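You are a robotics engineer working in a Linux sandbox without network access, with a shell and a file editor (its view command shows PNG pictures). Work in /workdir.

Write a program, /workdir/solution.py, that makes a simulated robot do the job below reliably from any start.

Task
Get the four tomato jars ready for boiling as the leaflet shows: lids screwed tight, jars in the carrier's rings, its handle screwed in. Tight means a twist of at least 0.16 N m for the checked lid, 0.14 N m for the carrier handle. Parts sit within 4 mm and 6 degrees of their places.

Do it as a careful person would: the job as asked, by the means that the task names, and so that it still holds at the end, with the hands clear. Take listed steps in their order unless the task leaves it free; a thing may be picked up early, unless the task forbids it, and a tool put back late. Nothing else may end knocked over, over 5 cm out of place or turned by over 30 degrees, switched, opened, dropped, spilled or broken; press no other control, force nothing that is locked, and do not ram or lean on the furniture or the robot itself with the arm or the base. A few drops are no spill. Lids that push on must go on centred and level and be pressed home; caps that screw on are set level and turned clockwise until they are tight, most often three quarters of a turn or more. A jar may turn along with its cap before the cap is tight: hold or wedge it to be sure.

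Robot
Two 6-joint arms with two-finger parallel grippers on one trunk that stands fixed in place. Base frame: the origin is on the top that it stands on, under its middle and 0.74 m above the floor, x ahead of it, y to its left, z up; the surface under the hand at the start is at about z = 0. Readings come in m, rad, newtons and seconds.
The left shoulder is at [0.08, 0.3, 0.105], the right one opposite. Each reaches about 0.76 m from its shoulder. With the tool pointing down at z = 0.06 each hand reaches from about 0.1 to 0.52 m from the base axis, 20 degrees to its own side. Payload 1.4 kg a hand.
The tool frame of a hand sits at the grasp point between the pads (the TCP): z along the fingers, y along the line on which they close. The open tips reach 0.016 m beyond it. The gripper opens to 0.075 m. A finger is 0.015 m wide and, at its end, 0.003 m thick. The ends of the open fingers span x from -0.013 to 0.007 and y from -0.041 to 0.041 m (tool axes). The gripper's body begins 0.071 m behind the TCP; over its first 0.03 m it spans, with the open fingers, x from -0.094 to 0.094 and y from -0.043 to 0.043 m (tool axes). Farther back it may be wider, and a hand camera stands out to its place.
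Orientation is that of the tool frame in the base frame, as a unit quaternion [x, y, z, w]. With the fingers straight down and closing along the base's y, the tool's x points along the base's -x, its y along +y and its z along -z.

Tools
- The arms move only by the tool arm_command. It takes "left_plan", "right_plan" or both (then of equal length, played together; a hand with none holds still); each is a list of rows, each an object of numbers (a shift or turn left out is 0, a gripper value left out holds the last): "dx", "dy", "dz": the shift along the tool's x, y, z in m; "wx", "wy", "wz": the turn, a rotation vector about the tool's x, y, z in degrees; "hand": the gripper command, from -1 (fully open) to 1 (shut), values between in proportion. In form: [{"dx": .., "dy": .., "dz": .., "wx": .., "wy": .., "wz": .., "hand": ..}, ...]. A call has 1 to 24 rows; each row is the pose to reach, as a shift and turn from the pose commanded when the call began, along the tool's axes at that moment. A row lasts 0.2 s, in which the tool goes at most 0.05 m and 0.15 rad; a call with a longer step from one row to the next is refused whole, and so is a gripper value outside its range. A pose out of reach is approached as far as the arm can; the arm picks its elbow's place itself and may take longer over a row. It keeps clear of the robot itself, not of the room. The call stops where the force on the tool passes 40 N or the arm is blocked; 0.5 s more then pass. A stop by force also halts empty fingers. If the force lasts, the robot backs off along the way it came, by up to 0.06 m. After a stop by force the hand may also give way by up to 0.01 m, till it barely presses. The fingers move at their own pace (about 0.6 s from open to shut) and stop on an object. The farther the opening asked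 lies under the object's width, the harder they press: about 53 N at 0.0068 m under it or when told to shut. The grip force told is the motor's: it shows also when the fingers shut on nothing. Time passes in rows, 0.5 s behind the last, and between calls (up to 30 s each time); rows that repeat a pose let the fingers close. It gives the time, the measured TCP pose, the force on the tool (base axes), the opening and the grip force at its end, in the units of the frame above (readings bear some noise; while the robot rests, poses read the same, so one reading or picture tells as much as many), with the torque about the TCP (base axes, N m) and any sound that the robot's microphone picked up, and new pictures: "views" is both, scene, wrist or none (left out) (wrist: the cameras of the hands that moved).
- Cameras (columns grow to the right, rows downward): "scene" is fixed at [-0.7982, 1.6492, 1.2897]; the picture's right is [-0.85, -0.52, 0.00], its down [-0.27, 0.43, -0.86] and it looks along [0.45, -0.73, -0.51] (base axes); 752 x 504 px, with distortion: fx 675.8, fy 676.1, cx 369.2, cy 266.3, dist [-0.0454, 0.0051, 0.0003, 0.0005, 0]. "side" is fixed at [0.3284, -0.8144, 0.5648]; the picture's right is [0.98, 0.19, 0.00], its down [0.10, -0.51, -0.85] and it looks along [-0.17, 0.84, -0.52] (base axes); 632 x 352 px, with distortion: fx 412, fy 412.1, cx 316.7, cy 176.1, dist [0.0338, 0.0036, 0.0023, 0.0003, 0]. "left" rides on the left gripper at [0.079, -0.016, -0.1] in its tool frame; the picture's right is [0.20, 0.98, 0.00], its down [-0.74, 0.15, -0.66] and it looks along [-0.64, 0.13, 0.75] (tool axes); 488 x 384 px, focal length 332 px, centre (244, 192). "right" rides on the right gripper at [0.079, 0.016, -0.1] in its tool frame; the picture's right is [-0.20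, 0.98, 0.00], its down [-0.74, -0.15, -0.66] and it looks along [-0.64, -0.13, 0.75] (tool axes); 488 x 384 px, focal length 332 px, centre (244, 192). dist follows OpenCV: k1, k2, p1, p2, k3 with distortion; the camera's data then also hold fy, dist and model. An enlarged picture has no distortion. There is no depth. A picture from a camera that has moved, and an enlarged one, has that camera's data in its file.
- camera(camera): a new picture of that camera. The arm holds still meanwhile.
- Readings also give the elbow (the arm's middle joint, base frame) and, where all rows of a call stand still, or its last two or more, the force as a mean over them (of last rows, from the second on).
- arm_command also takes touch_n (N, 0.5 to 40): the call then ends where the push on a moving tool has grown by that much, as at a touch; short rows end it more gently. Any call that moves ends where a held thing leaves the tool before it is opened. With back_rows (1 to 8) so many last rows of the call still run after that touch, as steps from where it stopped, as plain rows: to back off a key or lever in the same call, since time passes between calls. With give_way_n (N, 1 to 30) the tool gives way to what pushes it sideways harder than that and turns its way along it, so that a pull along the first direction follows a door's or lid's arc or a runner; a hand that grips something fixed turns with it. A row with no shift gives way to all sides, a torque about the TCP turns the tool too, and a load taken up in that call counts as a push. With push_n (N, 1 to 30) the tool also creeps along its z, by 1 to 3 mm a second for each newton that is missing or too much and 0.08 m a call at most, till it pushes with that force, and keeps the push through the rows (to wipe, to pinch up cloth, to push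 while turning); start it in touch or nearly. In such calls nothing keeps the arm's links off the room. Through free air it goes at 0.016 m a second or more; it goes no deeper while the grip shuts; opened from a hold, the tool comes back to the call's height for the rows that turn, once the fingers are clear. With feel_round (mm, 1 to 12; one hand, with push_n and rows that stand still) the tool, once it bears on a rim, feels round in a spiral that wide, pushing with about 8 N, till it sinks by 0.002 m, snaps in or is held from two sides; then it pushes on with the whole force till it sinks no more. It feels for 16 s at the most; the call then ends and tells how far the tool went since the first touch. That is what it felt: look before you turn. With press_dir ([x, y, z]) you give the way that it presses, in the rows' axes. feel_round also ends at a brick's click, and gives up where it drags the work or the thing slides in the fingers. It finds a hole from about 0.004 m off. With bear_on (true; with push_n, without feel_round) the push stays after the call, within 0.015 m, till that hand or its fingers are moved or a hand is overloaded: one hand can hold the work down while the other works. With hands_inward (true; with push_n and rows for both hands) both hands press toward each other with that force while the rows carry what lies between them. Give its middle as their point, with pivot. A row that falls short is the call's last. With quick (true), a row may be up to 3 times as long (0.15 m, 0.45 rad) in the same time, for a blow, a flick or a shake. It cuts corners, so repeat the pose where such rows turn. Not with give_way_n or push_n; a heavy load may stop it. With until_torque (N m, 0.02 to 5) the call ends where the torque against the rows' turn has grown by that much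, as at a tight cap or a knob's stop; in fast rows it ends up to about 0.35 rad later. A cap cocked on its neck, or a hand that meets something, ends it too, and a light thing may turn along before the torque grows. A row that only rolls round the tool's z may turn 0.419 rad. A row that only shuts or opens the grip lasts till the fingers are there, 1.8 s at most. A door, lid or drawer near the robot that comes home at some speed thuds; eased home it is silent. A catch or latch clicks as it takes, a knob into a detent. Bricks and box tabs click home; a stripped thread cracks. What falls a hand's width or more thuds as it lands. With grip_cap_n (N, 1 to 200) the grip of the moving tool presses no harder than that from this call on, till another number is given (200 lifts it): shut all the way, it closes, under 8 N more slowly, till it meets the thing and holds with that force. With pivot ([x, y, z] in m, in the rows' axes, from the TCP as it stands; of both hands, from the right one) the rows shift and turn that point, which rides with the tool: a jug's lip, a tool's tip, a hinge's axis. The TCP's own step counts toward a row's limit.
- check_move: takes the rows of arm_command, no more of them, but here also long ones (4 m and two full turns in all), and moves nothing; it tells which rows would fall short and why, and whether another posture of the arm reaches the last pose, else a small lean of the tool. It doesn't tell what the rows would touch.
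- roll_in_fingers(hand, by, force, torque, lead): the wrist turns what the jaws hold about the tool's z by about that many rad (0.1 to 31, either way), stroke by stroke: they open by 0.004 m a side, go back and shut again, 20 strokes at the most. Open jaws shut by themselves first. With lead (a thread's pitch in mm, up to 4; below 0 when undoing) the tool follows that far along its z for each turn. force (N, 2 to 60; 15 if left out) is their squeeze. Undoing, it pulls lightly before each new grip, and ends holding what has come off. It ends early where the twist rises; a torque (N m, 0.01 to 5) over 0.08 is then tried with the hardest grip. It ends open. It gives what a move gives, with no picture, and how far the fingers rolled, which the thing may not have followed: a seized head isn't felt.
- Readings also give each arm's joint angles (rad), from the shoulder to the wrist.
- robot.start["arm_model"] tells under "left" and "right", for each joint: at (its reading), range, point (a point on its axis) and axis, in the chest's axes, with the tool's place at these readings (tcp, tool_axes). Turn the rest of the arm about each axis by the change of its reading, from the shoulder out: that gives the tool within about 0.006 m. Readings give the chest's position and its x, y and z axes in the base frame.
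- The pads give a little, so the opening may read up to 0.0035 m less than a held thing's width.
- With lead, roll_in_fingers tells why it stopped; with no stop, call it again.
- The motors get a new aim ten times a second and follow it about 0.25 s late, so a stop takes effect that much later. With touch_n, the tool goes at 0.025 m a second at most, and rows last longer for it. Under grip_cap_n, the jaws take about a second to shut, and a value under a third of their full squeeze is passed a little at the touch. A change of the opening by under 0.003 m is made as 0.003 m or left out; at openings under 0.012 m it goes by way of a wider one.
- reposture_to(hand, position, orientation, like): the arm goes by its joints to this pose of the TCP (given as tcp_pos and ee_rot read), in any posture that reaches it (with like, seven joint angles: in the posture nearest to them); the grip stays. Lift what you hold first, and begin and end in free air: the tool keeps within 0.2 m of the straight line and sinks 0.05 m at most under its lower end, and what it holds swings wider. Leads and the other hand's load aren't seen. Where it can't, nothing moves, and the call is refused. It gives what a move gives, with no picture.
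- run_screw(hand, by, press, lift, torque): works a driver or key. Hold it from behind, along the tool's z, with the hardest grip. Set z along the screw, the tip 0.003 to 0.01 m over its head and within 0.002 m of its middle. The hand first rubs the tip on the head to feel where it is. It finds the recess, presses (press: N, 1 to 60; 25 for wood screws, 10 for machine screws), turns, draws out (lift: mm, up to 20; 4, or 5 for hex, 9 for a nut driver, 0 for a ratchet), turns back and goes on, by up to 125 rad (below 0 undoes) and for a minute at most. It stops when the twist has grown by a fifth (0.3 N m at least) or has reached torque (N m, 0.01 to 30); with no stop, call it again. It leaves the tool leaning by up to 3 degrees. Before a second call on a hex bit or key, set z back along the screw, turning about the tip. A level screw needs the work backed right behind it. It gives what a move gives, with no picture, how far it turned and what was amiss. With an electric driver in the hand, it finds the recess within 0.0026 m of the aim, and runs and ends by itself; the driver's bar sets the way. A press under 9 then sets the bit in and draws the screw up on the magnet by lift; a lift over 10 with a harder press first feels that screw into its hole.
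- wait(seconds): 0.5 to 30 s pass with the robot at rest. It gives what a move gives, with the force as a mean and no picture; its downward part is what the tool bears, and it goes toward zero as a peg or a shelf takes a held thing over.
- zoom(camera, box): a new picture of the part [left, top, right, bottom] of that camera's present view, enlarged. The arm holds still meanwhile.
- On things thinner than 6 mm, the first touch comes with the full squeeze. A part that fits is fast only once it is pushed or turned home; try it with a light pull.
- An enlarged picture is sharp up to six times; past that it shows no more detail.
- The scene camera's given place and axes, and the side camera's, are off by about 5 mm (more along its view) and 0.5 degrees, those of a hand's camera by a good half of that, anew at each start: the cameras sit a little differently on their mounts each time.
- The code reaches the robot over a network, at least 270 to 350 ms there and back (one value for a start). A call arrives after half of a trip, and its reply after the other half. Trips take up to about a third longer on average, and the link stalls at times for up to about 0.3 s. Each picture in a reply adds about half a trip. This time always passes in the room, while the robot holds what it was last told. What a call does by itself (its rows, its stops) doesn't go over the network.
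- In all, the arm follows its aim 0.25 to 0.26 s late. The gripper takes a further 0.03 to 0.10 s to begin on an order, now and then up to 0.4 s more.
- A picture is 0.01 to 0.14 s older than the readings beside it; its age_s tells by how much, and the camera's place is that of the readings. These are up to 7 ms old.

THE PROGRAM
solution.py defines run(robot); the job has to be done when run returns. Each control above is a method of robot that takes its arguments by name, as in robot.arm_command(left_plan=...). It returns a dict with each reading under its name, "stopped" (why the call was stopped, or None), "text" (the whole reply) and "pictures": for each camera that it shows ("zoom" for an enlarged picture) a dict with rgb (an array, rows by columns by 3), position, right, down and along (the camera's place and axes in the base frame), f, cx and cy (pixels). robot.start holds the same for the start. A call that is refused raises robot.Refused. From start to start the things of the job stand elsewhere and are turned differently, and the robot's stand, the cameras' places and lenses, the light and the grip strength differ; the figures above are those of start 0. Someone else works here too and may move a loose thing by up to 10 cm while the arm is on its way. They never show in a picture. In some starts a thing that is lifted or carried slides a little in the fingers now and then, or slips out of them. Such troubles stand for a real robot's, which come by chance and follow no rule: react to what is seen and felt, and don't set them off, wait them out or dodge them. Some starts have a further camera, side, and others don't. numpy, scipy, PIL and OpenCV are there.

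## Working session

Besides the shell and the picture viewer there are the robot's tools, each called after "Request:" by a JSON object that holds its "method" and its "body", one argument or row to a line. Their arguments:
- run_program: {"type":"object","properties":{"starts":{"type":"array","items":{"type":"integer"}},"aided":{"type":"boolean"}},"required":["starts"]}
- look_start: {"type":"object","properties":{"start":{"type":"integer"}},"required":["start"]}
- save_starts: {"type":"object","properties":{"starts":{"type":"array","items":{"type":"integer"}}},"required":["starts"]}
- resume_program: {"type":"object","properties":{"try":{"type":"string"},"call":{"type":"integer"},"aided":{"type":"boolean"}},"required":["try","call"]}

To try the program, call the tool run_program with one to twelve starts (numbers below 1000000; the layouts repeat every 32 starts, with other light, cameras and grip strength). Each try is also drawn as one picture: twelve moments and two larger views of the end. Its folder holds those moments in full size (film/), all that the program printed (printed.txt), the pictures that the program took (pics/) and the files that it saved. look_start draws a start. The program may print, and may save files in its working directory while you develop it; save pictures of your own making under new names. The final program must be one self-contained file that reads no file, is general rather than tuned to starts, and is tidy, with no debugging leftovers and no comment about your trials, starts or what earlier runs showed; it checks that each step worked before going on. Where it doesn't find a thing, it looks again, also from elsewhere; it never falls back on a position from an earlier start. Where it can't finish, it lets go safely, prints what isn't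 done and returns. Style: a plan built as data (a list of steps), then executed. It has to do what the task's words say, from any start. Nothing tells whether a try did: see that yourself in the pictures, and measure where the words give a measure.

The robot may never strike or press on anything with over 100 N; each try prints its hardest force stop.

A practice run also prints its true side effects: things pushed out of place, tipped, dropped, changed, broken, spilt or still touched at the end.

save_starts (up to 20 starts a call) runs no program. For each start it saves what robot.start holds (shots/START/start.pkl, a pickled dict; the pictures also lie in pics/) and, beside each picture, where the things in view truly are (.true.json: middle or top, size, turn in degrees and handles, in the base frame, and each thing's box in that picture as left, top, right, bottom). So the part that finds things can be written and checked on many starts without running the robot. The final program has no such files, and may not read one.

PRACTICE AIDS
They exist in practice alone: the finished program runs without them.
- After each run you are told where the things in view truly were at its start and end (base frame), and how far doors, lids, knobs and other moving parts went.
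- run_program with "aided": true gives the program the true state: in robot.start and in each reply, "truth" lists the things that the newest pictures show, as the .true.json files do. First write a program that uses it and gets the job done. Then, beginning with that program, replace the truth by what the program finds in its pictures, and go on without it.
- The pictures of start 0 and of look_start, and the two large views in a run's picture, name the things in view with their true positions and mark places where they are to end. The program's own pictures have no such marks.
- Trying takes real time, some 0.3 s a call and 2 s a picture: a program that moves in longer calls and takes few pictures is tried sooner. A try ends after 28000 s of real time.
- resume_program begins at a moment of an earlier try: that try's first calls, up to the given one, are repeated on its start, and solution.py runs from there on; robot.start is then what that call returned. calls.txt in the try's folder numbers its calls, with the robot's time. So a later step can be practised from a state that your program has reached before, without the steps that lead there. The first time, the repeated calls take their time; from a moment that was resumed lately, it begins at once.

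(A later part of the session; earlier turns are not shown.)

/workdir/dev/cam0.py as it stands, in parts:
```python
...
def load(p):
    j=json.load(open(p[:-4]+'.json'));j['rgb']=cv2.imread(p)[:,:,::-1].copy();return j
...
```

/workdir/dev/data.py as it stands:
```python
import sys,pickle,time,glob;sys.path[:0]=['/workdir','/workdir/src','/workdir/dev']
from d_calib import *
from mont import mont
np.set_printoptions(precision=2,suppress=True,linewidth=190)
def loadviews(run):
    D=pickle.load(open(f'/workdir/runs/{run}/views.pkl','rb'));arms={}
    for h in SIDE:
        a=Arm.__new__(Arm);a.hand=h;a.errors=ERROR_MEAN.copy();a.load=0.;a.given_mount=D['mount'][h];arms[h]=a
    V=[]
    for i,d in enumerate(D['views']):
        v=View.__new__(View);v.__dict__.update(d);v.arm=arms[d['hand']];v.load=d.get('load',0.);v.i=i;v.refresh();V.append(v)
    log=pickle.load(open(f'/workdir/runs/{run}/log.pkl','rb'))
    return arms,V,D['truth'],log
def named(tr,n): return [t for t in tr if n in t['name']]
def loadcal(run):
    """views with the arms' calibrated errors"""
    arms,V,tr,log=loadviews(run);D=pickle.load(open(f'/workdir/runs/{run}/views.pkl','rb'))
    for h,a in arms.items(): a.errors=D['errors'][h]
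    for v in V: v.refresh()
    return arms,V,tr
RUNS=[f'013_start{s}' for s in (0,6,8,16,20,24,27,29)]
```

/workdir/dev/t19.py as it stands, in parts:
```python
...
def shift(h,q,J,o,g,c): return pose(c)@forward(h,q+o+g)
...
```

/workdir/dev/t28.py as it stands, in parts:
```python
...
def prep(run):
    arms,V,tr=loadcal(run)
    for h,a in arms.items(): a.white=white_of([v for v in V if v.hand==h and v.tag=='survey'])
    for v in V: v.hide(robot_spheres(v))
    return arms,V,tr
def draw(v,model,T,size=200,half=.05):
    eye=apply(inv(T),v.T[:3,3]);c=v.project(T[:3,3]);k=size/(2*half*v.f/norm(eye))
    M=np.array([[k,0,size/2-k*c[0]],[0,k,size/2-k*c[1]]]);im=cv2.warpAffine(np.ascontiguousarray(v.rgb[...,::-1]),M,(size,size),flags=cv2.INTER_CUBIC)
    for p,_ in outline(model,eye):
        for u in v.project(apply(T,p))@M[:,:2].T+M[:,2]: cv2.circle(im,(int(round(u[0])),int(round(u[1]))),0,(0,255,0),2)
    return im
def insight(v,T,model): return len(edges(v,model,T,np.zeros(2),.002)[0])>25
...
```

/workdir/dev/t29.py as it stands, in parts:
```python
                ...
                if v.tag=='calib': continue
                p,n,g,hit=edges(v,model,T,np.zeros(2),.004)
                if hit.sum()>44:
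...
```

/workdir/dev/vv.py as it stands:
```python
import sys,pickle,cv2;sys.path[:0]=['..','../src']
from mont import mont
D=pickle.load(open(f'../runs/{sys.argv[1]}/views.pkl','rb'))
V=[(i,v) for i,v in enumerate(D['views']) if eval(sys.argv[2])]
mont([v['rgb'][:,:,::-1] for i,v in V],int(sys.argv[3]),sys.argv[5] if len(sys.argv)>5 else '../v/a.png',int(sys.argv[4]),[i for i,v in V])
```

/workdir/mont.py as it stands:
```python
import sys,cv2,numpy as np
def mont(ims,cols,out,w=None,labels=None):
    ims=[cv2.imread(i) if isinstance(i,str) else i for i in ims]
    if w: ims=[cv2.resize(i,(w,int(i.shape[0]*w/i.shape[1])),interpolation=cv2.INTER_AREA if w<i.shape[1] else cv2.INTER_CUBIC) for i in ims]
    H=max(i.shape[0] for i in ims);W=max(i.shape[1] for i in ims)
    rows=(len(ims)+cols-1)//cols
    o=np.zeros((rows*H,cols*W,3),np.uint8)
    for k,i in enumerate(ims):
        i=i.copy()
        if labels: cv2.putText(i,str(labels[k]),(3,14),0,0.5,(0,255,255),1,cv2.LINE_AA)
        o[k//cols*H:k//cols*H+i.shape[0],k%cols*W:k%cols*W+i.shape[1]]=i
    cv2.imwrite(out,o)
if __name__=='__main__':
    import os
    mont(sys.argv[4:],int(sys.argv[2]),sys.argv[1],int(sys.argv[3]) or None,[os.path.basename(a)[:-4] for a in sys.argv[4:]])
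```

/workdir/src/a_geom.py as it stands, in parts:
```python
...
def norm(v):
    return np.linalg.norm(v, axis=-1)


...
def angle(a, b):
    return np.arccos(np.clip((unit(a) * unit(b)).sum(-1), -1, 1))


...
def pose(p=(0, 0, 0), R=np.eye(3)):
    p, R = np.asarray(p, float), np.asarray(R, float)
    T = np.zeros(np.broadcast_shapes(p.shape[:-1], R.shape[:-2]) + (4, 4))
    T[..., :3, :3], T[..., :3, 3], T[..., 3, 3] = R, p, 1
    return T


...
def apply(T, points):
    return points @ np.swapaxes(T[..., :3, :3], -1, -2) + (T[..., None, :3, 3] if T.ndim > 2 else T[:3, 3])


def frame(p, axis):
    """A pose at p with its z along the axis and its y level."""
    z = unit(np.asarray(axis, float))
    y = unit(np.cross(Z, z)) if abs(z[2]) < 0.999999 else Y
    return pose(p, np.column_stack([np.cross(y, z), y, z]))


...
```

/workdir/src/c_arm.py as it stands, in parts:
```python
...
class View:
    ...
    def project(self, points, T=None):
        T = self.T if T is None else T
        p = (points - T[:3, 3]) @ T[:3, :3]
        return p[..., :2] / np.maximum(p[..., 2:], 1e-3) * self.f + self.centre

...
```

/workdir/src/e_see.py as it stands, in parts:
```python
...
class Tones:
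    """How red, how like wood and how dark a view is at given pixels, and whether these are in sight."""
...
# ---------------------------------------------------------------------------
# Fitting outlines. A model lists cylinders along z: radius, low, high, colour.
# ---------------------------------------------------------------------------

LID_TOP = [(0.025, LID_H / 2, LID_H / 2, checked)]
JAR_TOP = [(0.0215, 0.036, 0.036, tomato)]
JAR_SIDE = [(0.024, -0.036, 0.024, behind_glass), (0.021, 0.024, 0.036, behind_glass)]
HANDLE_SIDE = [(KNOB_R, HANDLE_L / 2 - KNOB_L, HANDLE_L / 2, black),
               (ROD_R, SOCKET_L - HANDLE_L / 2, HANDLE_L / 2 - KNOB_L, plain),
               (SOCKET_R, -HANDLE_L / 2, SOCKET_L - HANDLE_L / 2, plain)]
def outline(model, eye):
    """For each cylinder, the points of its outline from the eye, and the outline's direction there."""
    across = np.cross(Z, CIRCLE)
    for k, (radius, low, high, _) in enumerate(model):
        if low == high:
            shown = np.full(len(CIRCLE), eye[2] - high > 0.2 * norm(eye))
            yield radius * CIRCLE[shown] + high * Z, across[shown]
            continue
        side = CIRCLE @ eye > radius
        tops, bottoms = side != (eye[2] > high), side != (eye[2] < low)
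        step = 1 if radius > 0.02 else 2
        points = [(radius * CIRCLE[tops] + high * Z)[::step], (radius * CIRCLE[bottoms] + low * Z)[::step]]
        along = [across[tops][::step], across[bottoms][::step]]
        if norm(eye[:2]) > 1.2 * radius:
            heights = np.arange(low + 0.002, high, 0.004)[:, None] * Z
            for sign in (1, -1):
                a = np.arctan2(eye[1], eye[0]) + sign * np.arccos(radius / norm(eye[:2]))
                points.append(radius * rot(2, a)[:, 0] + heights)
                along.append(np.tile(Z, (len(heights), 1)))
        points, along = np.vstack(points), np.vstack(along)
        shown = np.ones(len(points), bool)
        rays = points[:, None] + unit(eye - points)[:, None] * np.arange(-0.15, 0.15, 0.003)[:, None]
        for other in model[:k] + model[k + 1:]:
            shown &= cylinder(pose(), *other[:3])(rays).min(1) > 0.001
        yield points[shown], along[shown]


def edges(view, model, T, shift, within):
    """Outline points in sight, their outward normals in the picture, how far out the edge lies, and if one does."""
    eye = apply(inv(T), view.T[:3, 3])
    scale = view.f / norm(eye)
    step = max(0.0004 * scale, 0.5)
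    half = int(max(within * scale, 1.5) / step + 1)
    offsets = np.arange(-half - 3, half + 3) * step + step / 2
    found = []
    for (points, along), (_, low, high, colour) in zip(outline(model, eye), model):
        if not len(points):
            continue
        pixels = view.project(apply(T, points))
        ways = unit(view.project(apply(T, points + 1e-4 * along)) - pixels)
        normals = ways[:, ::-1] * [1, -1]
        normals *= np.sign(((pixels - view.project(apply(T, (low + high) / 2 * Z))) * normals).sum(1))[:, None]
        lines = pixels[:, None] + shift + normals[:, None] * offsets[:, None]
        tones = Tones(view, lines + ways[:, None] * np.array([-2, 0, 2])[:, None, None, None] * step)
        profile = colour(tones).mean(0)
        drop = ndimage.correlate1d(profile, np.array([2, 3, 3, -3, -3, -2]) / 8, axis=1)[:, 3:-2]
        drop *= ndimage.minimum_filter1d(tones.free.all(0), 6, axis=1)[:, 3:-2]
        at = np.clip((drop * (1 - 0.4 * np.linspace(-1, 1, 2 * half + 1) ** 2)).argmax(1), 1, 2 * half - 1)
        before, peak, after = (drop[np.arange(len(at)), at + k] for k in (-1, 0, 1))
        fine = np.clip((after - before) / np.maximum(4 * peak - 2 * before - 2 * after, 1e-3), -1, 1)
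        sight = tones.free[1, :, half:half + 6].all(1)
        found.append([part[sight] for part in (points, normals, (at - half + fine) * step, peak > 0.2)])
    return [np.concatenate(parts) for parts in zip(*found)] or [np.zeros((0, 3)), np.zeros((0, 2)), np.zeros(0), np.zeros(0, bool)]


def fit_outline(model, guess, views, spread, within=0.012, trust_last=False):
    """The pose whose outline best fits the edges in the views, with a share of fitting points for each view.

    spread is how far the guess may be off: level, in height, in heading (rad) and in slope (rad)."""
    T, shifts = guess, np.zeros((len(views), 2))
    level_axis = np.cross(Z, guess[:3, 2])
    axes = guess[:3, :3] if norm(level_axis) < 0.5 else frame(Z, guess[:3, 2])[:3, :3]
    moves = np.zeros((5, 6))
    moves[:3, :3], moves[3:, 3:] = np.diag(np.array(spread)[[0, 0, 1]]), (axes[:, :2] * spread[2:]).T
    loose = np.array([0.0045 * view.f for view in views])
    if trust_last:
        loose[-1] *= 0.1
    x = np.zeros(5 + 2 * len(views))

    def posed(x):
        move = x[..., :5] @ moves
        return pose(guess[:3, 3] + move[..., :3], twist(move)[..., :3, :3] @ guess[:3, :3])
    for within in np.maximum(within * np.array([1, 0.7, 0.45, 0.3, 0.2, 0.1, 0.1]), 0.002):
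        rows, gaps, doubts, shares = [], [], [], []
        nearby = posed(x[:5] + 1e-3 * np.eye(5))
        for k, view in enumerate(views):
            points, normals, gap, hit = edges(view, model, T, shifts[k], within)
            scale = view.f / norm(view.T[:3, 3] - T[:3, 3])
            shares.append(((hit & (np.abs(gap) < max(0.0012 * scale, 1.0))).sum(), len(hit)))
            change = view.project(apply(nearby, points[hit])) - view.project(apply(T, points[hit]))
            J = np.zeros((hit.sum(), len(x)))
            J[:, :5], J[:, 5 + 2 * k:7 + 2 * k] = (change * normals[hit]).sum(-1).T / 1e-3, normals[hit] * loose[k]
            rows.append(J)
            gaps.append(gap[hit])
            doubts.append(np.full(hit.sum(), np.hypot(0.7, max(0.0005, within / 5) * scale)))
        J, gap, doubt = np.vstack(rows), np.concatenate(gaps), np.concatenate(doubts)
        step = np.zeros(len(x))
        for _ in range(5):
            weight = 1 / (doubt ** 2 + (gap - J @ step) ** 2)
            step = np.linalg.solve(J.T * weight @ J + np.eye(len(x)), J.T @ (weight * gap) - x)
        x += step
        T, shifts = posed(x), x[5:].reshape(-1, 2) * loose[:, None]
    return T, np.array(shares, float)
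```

View /workdir/v/a.png

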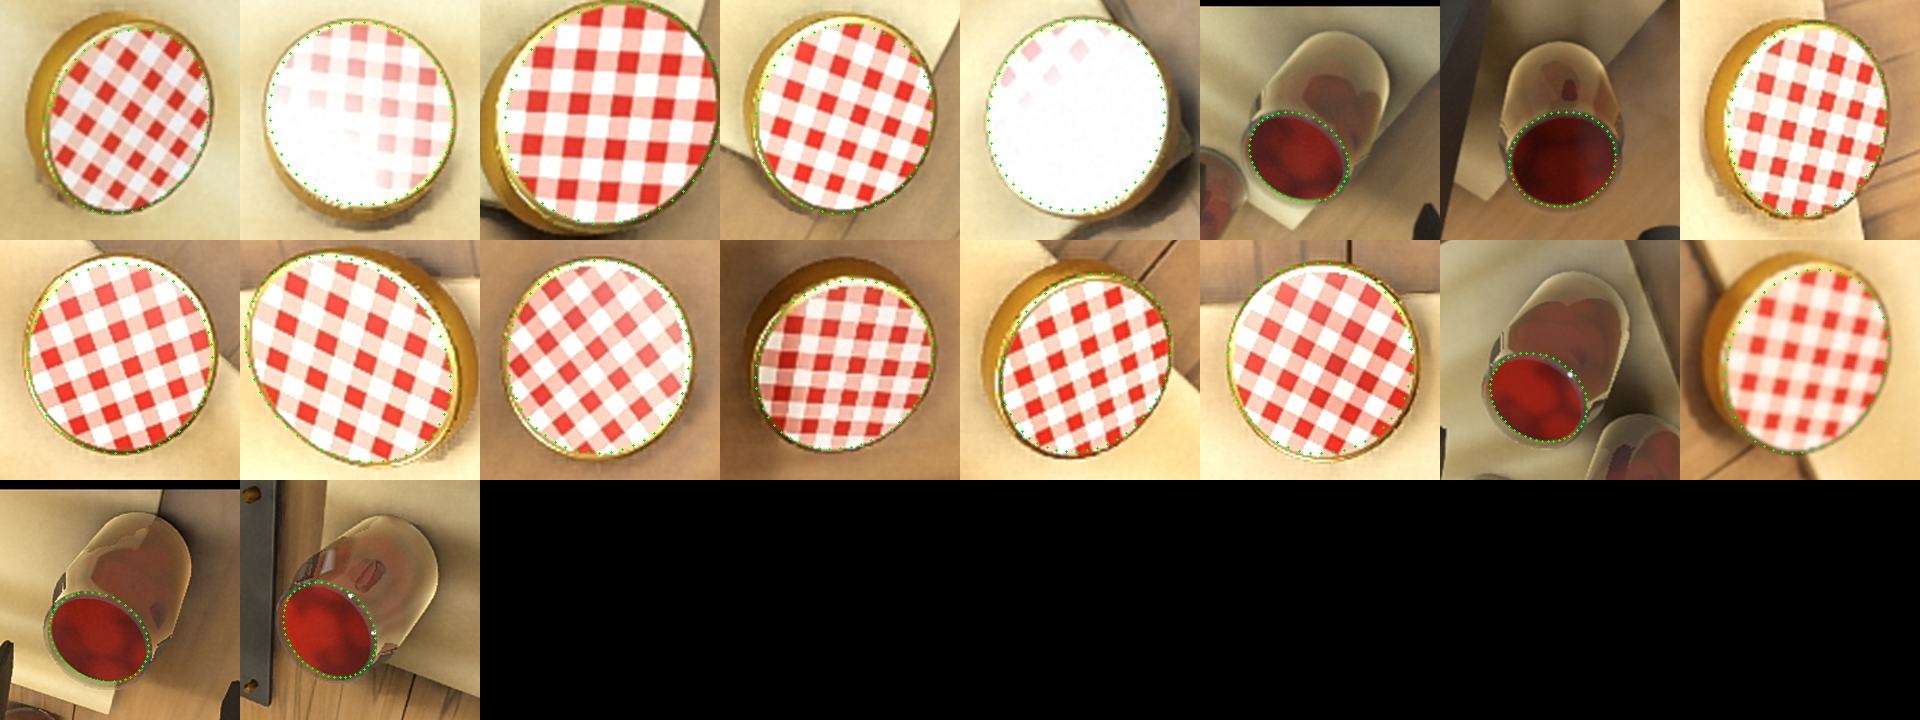

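```bash
cd /workdir; python3 - <<'E'
p='src/e_see.py';s=open(p).read()
s=s.replace('''# Fitting outlines. A model lists cylinders along z: radius, low, high, colour.
''','''# Fitting outlines. A model lists cylinders along z: radius, low, high, colour.
# Without length it is a disc; with low above high, a disc sunk under a rim.
''')
s=s.replace('JAR_TOP = [(0.0215, 0.036, 0.036, tomato)]','JAR_TOP = [(0.0212, JAR_H / 2, 0.0345, tomato)]').replace('(0.025, LID_H','(0.0249, LID_H')
s=s.replace('''        if low == high:
            shown = np.full(len(CIRCLE), eye[2] - high > 0.2 * norm(eye))
            yield radius * CIRCLE[shown] + high * Z, across[shown]
            continue
        side = CIRCLE @ eye > radius
''','''        side = CIRCLE @ eye > radius
        if low >= high:
            shown = np.abs(CIRCLE @ eye - radius) * radius * (eye[2] - low) > (low - high) * norm(eye[:2]) ** 2 / 2
            shown &= eye[2] - low > 0.2 * norm(eye)
            yield (radius * CIRCLE + np.where(side, low, high)[:, None] * Z)[shown], across[shown]
            continue
''')
s=s.replace('''    T, shifts = guess, np.zeros((len(views), 2))
''','''    T, shifts = guess, np.zeros((len(views), 3))
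''')
s=s.replace('''    loose = np.array([0.0045 * view.f for view in views])
    if trust_last:
        loose[-1] *= 0.1
    x = np.zeros(5 + 2 * len(views))
''','''    loose = np.reshape([[0.003 * view.f, 0.003 * view.f, 0.35] for view in views], (-1, 3))
    if trust_last:
        loose[-1, :2] *= 0.1
    x = np.zeros(5 + loose.size)
''')
s=s.replace('''            J[:, :5], J[:, 5 + 2 * k:7 + 2 * k] = (change * normals[hit]).sum(-1).T / 1e-3, normals[hit] * loose[k]
''','''            J[:, :5] = (change * normals[hit]).sum(-1).T / 1e-3
            J[:, 5 + 3 * k:8 + 3 * k] = np.column_stack([normals, np.ones(len(hit))])[hit] * loose[k]
''')
s=s.replace("x[5:].reshape(-1, 2) * loose[:, None]","x[5:].reshape(-1, 3) * loose")
s=s.replace("lines = pixels[:, None] + shift + normals[:, None] * offsets[:, None]","lines = pixels[:, None] + shift[:2] + normals[:, None] * (offsets[:, None] + shift[2])")
s=s.replace("rows, gaps, doubts, shares = [], [], [], []","rows, gaps, doubts, shares = [np.zeros((0, len(x)))], [[]], [[]], []")
s=s.replace("return T, np.array(shares, float)","return T, np.reshape(shares, (-1, 2))")
open(p,'w').write(s)
E
cd dev; sed -i 's/np.zeros(2)/np.zeros(3)/' t28.py t29.py; python3 t28.py | tail -32
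cat > t30.py <<'E'
from t28 import *
ims=[]
for run in RUNS:
    arms,V,tr=prep(run)
    for name,model in (('tomato jar',JAR_SIDE),('carrier handle',HANDLE_SIDE)):
      for t in named(tr,name):
        if t['tilt']<40: continue
        best=None
        for yaw in (rad(t['yaw']+90+np.array([0,180])) if 'jar' in name else rad(np.arange(0,360,8))):
            G=frame(t['centre'],[np.cos(yaw),np.sin(yaw),0]);vs=[v for v in V if v.tag!='calib' and insight(v,G,model)]
            if 'jar' in name: T,sh=G,None;sc=np.max([Tones(v,v.project(apply(G,.012*CIRCLE+.038*Z))[None]).red.mean() for v in vs])
            else: T,sh=fit_outline(model,G,vs[-3:],[.003,.003,.1,.1],.008);sc=sh[:,0].sum()/sh[:,1].sum()
            if best is None or sc>best[0]: best=sc,T,vs
        sc,G,vs=best;T,sh=fit_outline(model,G,vs,[.02,.01,.3,.3]);print(run,name[-6:],(T[:3,3]-t['centre'])*1e3,'along %.1f'%((T[:3,3]-t['centre'])@T[:3,2]*1e3),'tilt %.1f'%np.degrees(angle(T[:3,2],Z)),t['tilt'],'head %.1f'%np.degrees(np.arctan2(T[1,2],T[0,2])),t['yaw'],(sh[:,0]/np.maximum(sh[:,1],1)).round(1))
        if len(ims)<32: ims+=[draw(v,model,pose(t['centre'],T[:3,:3]),240,.055 if 'jar' in name else .08) for v in vs[-2:]]
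mont(ims,8,'../v/a.png')
E
python3 t30.py
```

```text
   jar [0.206, 0.357, 0.051] 0 [-0.15 -0.19  3.7   0.02] [0.6 0.7 0.1]
   jar [0.384, 0.386, 0.051] 0 [-0.04 -1.14  2.4   0.36] [0.9 1.  0.8 0.8]
   jar [0.351, 0.288, 0.051] 0 [-1.06 -1.03  2.75  0.18] [0.9 0.9 1.  0.9]
013_start16 [array([1.04, 1.01, 0.95]), array([0.99, 1.01, 0.99])]
   lid [0.272, -0.014, 0.013] 17 [-0.87  0.78  3.44 -1.45] [1.  0.9 0.9 0.9 1.  0.9 1. ]
   lid [0.415, -0.019, 0.015] 20 [-1.09  1.12  3.13 -0.65] [0.9 0.9 1.  1.  1.  1. ]
   jar [0.211, 0.395, 0.051] 0 [ 0.77 -1.12  3.89  0.06] [0.3 1.  0.3]
   jar [0.265, 0.297, 0.051] 0 [-0.32  0.44 11.34  0.05] [0.6 0.4]
   jar [0.352, 0.317, 0.051] 0 [-0.72 -0.76  2.5   0.18] [1.  0.9 1. ]
013_start20 [array([1.03, 1.04, 0.93]), array([1.02, 1.03, 0.95])]
   lid [0.202, -0.274, 0.014] 18 [-1.14  2.51  0.6  -5.31] [0.9 0.8]
   lid [0.284, -0.424, 0.016] 0 [-0.82  0.92 -0.07  5.53] [0.9 1.  1.  1. ]
   lid [0.33, -0.287, 0.016] 0 [-2.97  1.57  3.64  5.39] [1.  0.8 1. ]
   lid [0.432, -0.408, 0.016] 0 [-2.42  1.25  1.15  1.46] [0.9 1.  0.9 1. ]
   jar [0.226, 0.243, 0.051] 0 [-0.57  0.32  3.55  0.  ] [0.  0.2]
013_start24 [array([0.98, 1.01, 1.  ]), array([1.03, 1.01, 0.96])]
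   lid [0.291, -0.052, 0.016] 0 [-0.45 -0.15  2.67  2.22] [0.9 0.9 1.  1.  1.  1. ]
   lid [0.155, -0.102, 0.006] 0 [0.98 0.31 1.76 3.53] [0.9 0.9 1.  0.7 1. ]
   lid [0.388, -0.047, 0.016] 0 [-0.92 -0.57  2.92  1.75] [0.9 1.  0.9 1.  0.9 0.9 1. ]
   lid [0.345, -0.228, 0.016] 0 [-0.71  1.04  2.8   0.8 ] [0.9 1.  0.9 1.  1.  1. ]
   jar [0.231, 0.463, 0.051] 0 [-0.34 -0.93  2.8   0.1 ] [0. 1. 1.]
   jar [0.226, 0.377, 0.051] 0 [ 0.17 -0.55  3.7   0.1 ] [0.4 1.  0.5]
013_start27 [array([1.03, 1.02, 0.95]), array([1.07, 1.01, 0.92])]
   lid [0.059, -0.108, 0.006] 0 [ 3. -3.  2.  0.] []
   lid [0.352, -0.124, 0.016] 0 [-1.08  1.19  3.03  0.83] [0.9 1.  1.  1.  0.9 0.6 0.9]
   jar [0.207, 0.355, 0.051] 0 [-0.78 -0.36  4.35  0.06] [0.5 0.7 0.3]
   jar [0.423, 0.42, 0.051] 0 [-5.12 -3.71  7.16  0.27] [1.  0.9]
   jar [0.385, 0.308, 0.051] 0 [-2.79 -0.93  3.83  0.03] [0.9 1.  1. ]
013_start29 [array([1.1 , 1.02, 0.88]), array([1.07, 1.04, 0.9 ])]
   lid [0.22, -0.21, 0.015] 20 [-0.12 -0.44 -2.81 -3.8 ] [0.9 0.8]
lid [-0.48  0.61  1.54  1.2 ] [1.1  0.9  1.59 2.49]
jar [-1.04 -0.36  3.94  0.08] [1.46 0.96 2.66 0.25]
013_start0 to jar [-0.62  0.58  2.16] along -0.6 tilt 90.0 90 head -87.3 2.0 [0.8 0.7 0.5 0.6 0.7 0.8 0.7 0.7 0.7 0.8 0.5]
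013_start0 handle [-2.47  0.05  1.72] along 1.2 tilt 84.7 83 head 112.6 -143.0 [0.6 0.6 0.4 0.3 0.7 0.7 0.8 0.3 0.4 0.3 0.3]
013_start6 to jar [-1.41  0.49  2.41] along -0.8 tilt 87.7 88 head -70.9 -164.0 [0.5 0.7 0.8 0.7 0.8 0.7 0.8 0.5 0.4 0.7]
013_start6 to jar [ 0.29 -0.23  1.05] along 0.2 tilt 93.6 90 head -4.6 -94.0 [0.5 0.6 0.3]
013_start6 handle [ 0.83  0.06 -3.09] along -0.8 tilt 86.7 88 head 140.4 -40.0 [0.6 0.6 0.4 0.6 0.5 0.4 0.2 0.6 0.5 0.5]
013_start8 handle [ 0.75  1.69 -2.01] along -1.9 tilt 88.3 88 head -101.3 79.0 [0.6 0.5 0.6 0.5 0.6 0.6 0.6 0.6 0.4 0.6 0.6]
013_start16 to jar [ 1.57 -1.1  -0.35] along 1.1 tilt 84.8 90 head -87.5 4.0 [0.7 0.5 0.5 0.3 0.5 0.6]
013_start16 handle [-1.25  1.27 -0.59] along 0.4 tilt 88.6 88 head 57.1 -122.0 [0.5 0.7 0.7 0.7 0.3 0.6 0.6 0.6 0.3 0.4 0.4 0.7]
013_start20 to jar [0.11 0.96 1.69] along 0.7 tilt 91.6 90 head 41.8 132.0 [0.7 0.5 0.8 0.6 0.7 0.7 0.4 0.5]
013_start20 to jar [-1.08 -0.21  2.53] along -0.3 tilt 91.3 90 head 90.3 0.0 [0.6 0.7 0.8 0.8 0.7 0.4 0.4 0.7]
013_start20 handle [-0.01 -0.73 -2.41] along -0.5 tilt 94.9 93 head 86.7 159.0 [1.  0.7 0.6 0.5 0.6 0.6 0.6 0.4 0.3 0.3]
013_start24 handle [2.   1.47 1.74] along 2.2 tilt 93.1 89 head 57.7 -31.0 [0.6 0.6 0.6 0.7 0.6 0.6 0.5 0.3 0.8 0.6 0.5]
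013_start27 to jar [-0.47  0.11  1.37] along 0.1 tilt 90.8 90 head 91.6 -177.0 [0.9 0.9 0.7 0.6 0.6 0.5 0.8 0.4 0.3 0.3 0.1]
013_start27 handle [ 1.77 -0.48 -4.86] along 0.7 tilt 92.7 93 head 61.3 58.0 [0.8 0.6 0.5 0.5 0.4 0.6 0.5 0.4 0.4 0.3 0.4]
013_start29 to jar [-1.65 -2.14 -0.73] along 1.6 tilt 90.1 90 head 179.5 89.0 [0.6 0.7 0.9 0.4 0.6 0.4]
013_start29 to jar [-0.76 -0.04 -2.68] along -0.0 tilt 88.1 90 head -92.2 -3.0 [0.4 0.4 0.4 0.5 0.8]
013_start29 to jar [-1.01 -1.35  1.56] along 1.4 tilt 89.3 90 head -91.6 178.0 [0.7 0.9 0.7 0.8 0.6 0.8 0.7 0.8 0.7]
013_start29 handle [ 3.08 -0.15  0.16] along 1.4 tilt 87.4 93 head 60.8 -35.0 [0.5 0.5 0.7 0.6 0.6 0.6 0.5 0.3 0.5 0.4 0.5 0.3 0.5 0.6]Traceback (most recent call last):
  File "/workdir/dev/t28.py", line 33, in <module>
    mont(ims,9,'../v/a.png')
    ~~~~^^^^^^^^^^^^^^^^^^^^
  File "/workdir/mont.py", line 5, in mont
    H=max(i.shape[0] for i in ims);W=max(i.shape[1] for i in ims)
ValueError: max() iterable argument is empty
```

View /workdir/v/a.png

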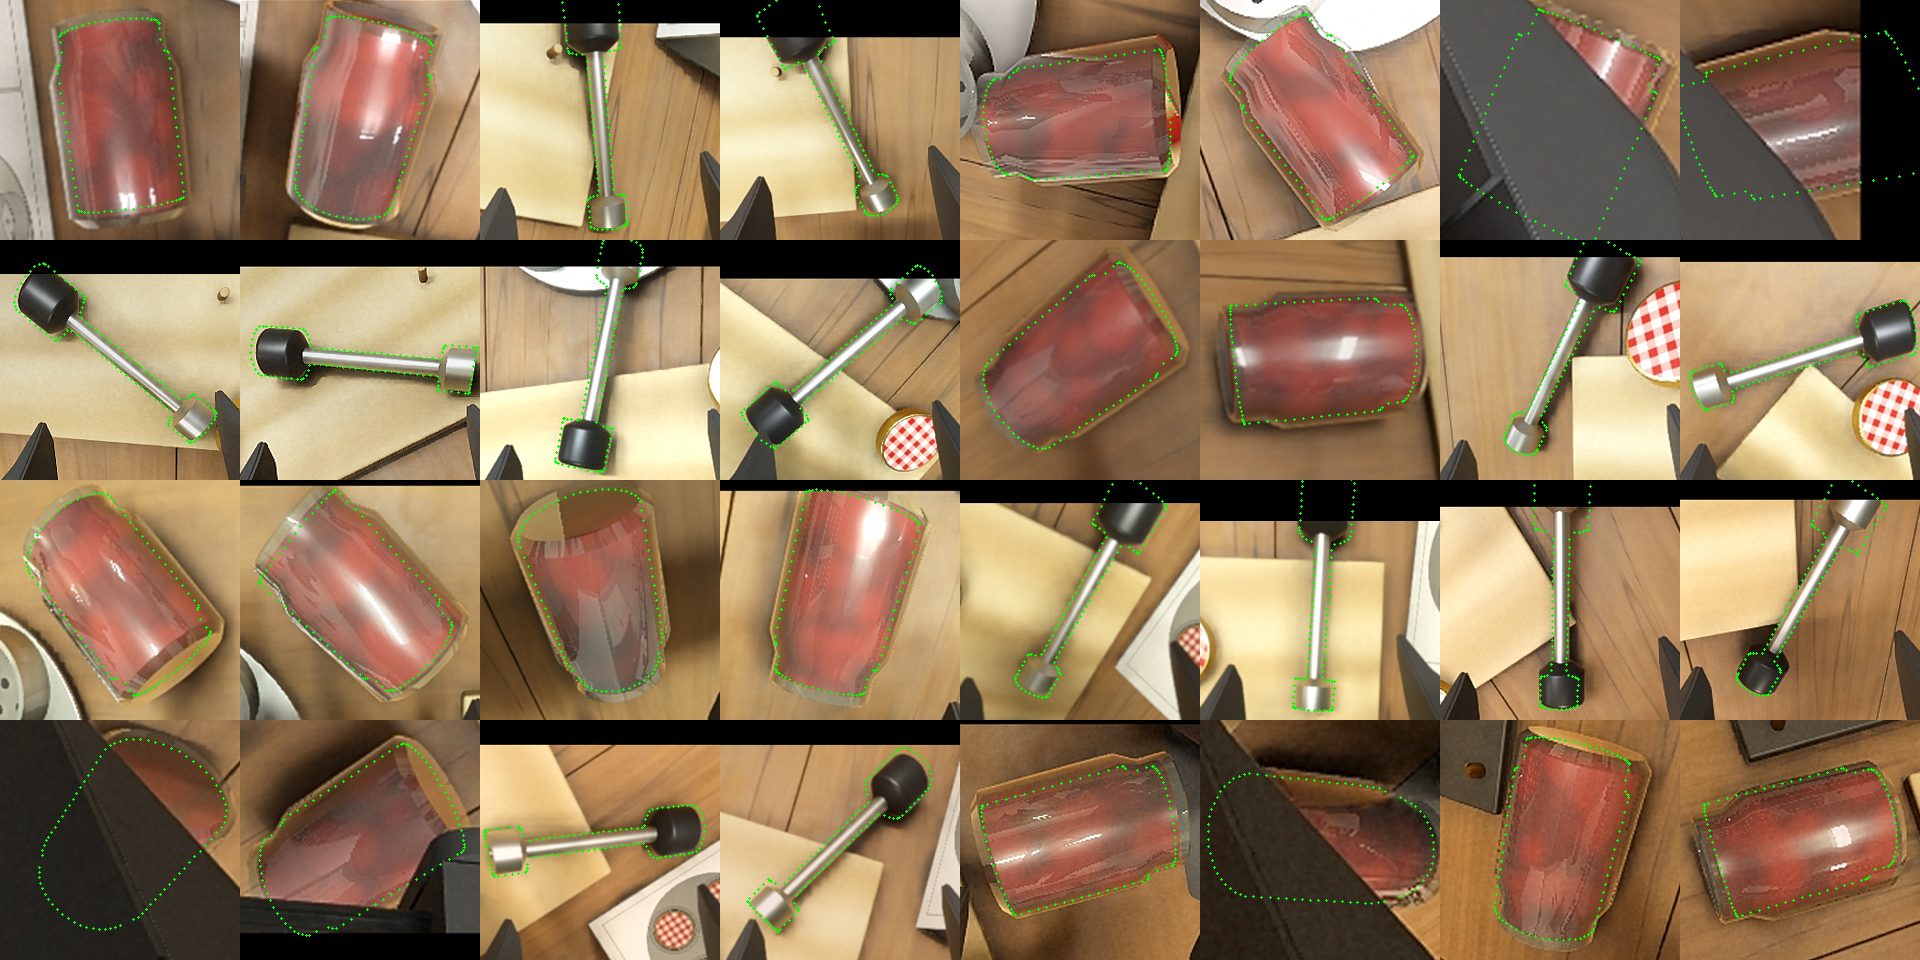

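```bash
cd /workdir/dev; python3 - <<'E'
import pickle
for run in ('010_start15','012_start15'):
    L=pickle.load(open(f'../runs/{run}/log.pkl','rb'));seen=set()
    for e in L:
        if 'push_n' in e['args']:
            t=' | '.join(l for l in e['text'].split('\n') if not l.startswith(('left_','right_','time_s','chest','truth','right joints','left joints')))
            k=t[:30]
            if k not in seen: seen.add(k);print(run,e['n'],{k:v for k,v in e['args'].items() if 'plan' not in k},t[:500],[k for k in e if not k.startswith(('left_','right_'))])
E
cut -c1-200 ../runs/012_start15/notes.txt | head -24; grep -n -A14 'lid 1' ../runs/010_start15/notes.txt | cut -c1-200; python3 vv.py 008_start22 "v['tag'] in ('prejar','heldjar','jarover','jarin')" 6 325
```

```text
010_start15 22 {'push_n': 6, 'press_dir': [np.float64(1.2246467991473532e-16), np.float64(-0.0), np.float64(1.0)]}  ['stopped', 'text', 'time_s', "right joints allow a turn about the tool's z of", 'chest position', 'chest axes', 'truth', 'pictures', 'name', 'args', 'wall', 'tag', 'n']
012_start15 7 {'push_n': 30, 'press_dir': [np.float64(0.2973925237952027), np.float64(0.00259379363793004), np.float64(0.9547517787494736)]}  ['stopped', 'text', 'time_s', "right joints allow a turn about the tool's z of", 'chest position', 'chest axes', 'truth', 'pictures', 'name', 'args', 'wall', 'tag', 'n']
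012_start15 10 {'until_torque': 0.06, 'push_n': 30, 'press_dir': [np.float64(0.3221383382678265), np.float64(0.001930311692211194), np.float64(0.9466906384425771)]} stopped in row 14 (right hand): the torque grew by the amount asked; the commanded pose is now the measured one ['stopped', 'text', 'time_s', "right joints allow a turn about the tool's z of", 'chest position', 'chest axes', 'stopped in row 14 (right hand)', 'truth', 'pictures', 'name', 'args', 'wall', 'tag', 'n']
012_start15 20 {'until_torque': 0.1, 'push_n': 30, 'press_dir': [np.float64(0.3167646663058259), np.float64(-0.0031053205774442577), np.float64(0.9484990791583668)]} stopped in row 17 (right hand): the torque grew by the amount asked; the commanded pose is now the measured one ['stopped', 'text', 'time_s', "right joints allow a turn about the tool's z of", 'chest position', 'chest axes', 'stopped in row 17 (right hand)', 'truth', 'pictures', 'name', 'args', 'wall', 'tag', 'n']
012_start15 30 {'until_torque': 0.14, 'push_n': 30, 'press_dir': [np.float64(0.315841362916044), np.float64(-0.005865430607689769), np.float64(0.9487938818284624)]} stopped in row 20 (right hand): the torque grew by the amount asked; the commanded pose is now the measured one ['stopped', 'text', 'time_s', "right joints allow a turn about the tool's z of", 'chest position', 'chest axes', 'stopped in row 20 (right hand)', 'truth', 'pictures', 'name', 'args', 'wall', 'tag', 'n']
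012_start15 41 {'until_torque': 0.18, 'push_n': 30, 'press_dir': [np.float64(0.3198977287552883), np.float64(-0.005552720592908714), np.float64(0.9474358080794842)]} stopped in row 18 (right hand): the torque grew by the amount asked; the commanded pose is now the measured one ['stopped', 'text', 'time_s', "right joints allow a turn about the tool's z of", 'chest position', 'chest axes', 'stopped in row 18 (right hand)', 'truth', 'pictures', 'name', 'args', 'wall', 'tag', 'n']
012_start15 52 {'until_torque': 0.22, 'push_n': 30, 'press_dir': [np.float64(0.316694750592799), np.float64(-0.013087604939709752), np.float64(0.9484372143394136)]} stopped in row 4 (right hand): the torque grew by the amount asked; the commanded pose is now the measured one ['stopped', 'text', 'time_s', "right joints allow a turn about the tool's z of", 'chest position', 'chest axes', 'stopped in row 4 (right hand)', 'truth', 'pictures', 'name', 'args', 'wall', 'tag', 'n']
== push 30 off 0 tq 0.06
   rel 10.0 jar [0.332, 0.037, 0.05] 154.0 0 car [0.285, 0.069, 0.016] 99.0 0
 stroke t 539.7 p [332.2  37.8  93.1]  off [  0.2   0.8  -5.9   2.6  -1.6 -24.3] F [-2.  -4.2 12.1] M [ 0.12 -0.06 -0.07] w 52.4 g 52 stopped in row 14 (right hand): the torque grew by the amount aske
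   rel -13.0 jar [0.332, 0.037, 0.05] 155.0 0 car [0.285, 0.069, 0.016] 99.0 0
== push 30 off 0 tq 0.1
   rel 14.0 jar [0.332, 0.037, 0.05] 156.0 0 car [0.285, 0.069, 0.016] 99.0 0
 stroke t 557.8 p [333.1  37.   93.8]  off [  1.1  -0.   -5.2   2.2  -1.4 -31.9] F [-2.8 -3.  12.2] M [-0.01 -0.17 -0.01] w 52.0 g 51 stopped in row 17 (right hand): the torque grew by the amount aske
   rel -14.0 jar [0.332, 0.037, 0.05] 155.0 0 car [0.285, 0.069, 0.016] 99.0 0
== push 30 off 0 tq 0.14
   rel 13.0 jar [0.332, 0.037, 0.05] 156.0 0 car [0.285, 0.069, 0.016] 99.0 0
 stroke t 577.2 p [332.5  36.3  94.1]  off [  0.5  -0.7  -4.9   2.2  -1.9 -35.6] F [-3.7 -1.3 11.4] M [ 0.04 -0.15 -0.06] w 52.2 g 52 stopped in row 20 (right hand): the torque grew by the amount aske
   rel -19.0 jar [0.332, 0.037, 0.05] 155.0 0 car [0.285, 0.069, 0.016] 99.0 0
== push 30 off 0 tq 0.18
   rel 6.0 jar [0.332, 0.038, 0.05] 157.0 0 car [0.285, 0.069, 0.016] 99.0 0
 stroke t 598.6 p [333.   36.5  92.3]  off [  1.   -0.5  -6.7   3.   -1.7 -32. ] F [-5.4 -3.1 11.1] M [-0.04 -0.17 -0.04] w 52.4 g 52 stopped in row 18 (right hand): the torque grew by the amount aske
   rel -22.0 jar [0.332, 0.038, 0.05] 156.0 0 car [0.285, 0.069, 0.016] 99.0 0
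== push 30 off 0 tq 0.22
   rel -22.0 jar [0.333, 0.037, 0.05] 177.0 0 car [0.285, 0.069, 0.016] 99.0 0
 stroke t 613.3 p [331.9  37.8  93.5]  off [-0.1  0.8 -5.5  2.7 -0.5 -4.5] F [-0.1 -1.4 13.6] M [ 0.02 -0.17 -0.01] w 52.2 g 50 stopped in row 4 (right hand): the torque grew by the amount asked; the 
   rel -24.0 jar [0.333, 0.038, 0.05] 176.0 0 car [0.285, 0.07, 0.016] 99.0 0
== push 30 off 0.006 tq 0.22
   rel -23.0 jar [0.333, 0.038, 0.05] -158.0 0 car [0.285, 0.07, 0.016] 99.0 0
 side t 629.0 p [329.4  36.4  87.8]  off [ -2.6  -0.6 -11.2   1.3  -0.8  -2.1] F [-1.2 -5.8 30.4] M [ 0.36 -0.1  -0.09] w 52.2 g 52 
   rel -24.0 jar [0.333, 0.038, 0.05] -157.0 0 car [0.285, 0.07, 0.016] 99.0 0
64:lid 1 tilt 0.17 0.004987232670533063 0.009210856023413455 jar [0.332, 0.036, 0.05] 102.0
65-above t 373.4 p [ 305.8 -192.6   74.3]  off [-0.2 -0.6 -3.5 -0.2 -0.  -0.2] F [4.  2.6 0.6] M [-0.1   0.03 -0.07] w 75.0 g 0 
66-at t 375.4 p [ 305.7 -193.7   28. ]  off [-0.3 -1.7  0.1 -0.2 -0.1 -0.1] F [0.3 1.4 2.6] M [-0.02  0.03 -0.06] w 75.0 g 0 
67-at t 378.6 p [ 307.  -191.1   27.8]  off [ 1.   0.9 -0.1  0.1 -0.1 -0.1] F [-2.5 -1.  -0.2] M [-0.02 -0.01  0.02] w 75.0 g 0 
68-shut t 380.6 p [ 307.1 -190.1   27.8]  off [ 1.1  1.9 -0.1  0.2  0.   0.2] F [0.3 0.2 0.4] M [ 0.02 -0.02 -0.01] w 52.2 g 51 
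69-  truth ([0.306, -0.191, 0.016], -81.0, 0)
70-lifted t 382.6 p [ 307.  -190.5   76.9]  off [ 1.   1.5 -0.9  0.2  0.1  0. ] F [-0.7 -0.1 -2.5] M [ 0.   -0.06  0.01] w 52.4 g 52 
71-  truth ([0.306, -0.191, 0.065], -81.0, 0)
72-over t 387.7 p [332.1  36.2 118.5]  off [ 0.1  0.2 -0.3 -0.3  0.1  0. ] F [-4.5 -5.  -3. ] M [ 0.04 -0.05 -0.02] w 52.2 g 51 
73-  truth ([0.332, 0.036, 0.107], -24.0, 0)
74-down t 394.1 p [331.1  35.2 102. ]  off [-0.9 -0.8  3.2 -0.3  0.2  0. ] F [-2.9 -4.4  2.7] M [ 0.03  0.04 -0.01] w 52.2 g 51 
75-
76-  truth ([0.331, 0.034, 0.091], -24.0, 0) ([0.331, 0.034, 0.05], 102.0, 0)
77-stroke 0 t 398.1 p [330.4  35.8 100.1]  off [ -1.6  -0.2   1.2   0.4  -0.1 -39. ] F [-3.8 -4.4 11.7] M [ 0.04 -0.07  0.11] w 52.2 g 52 
78-     
```

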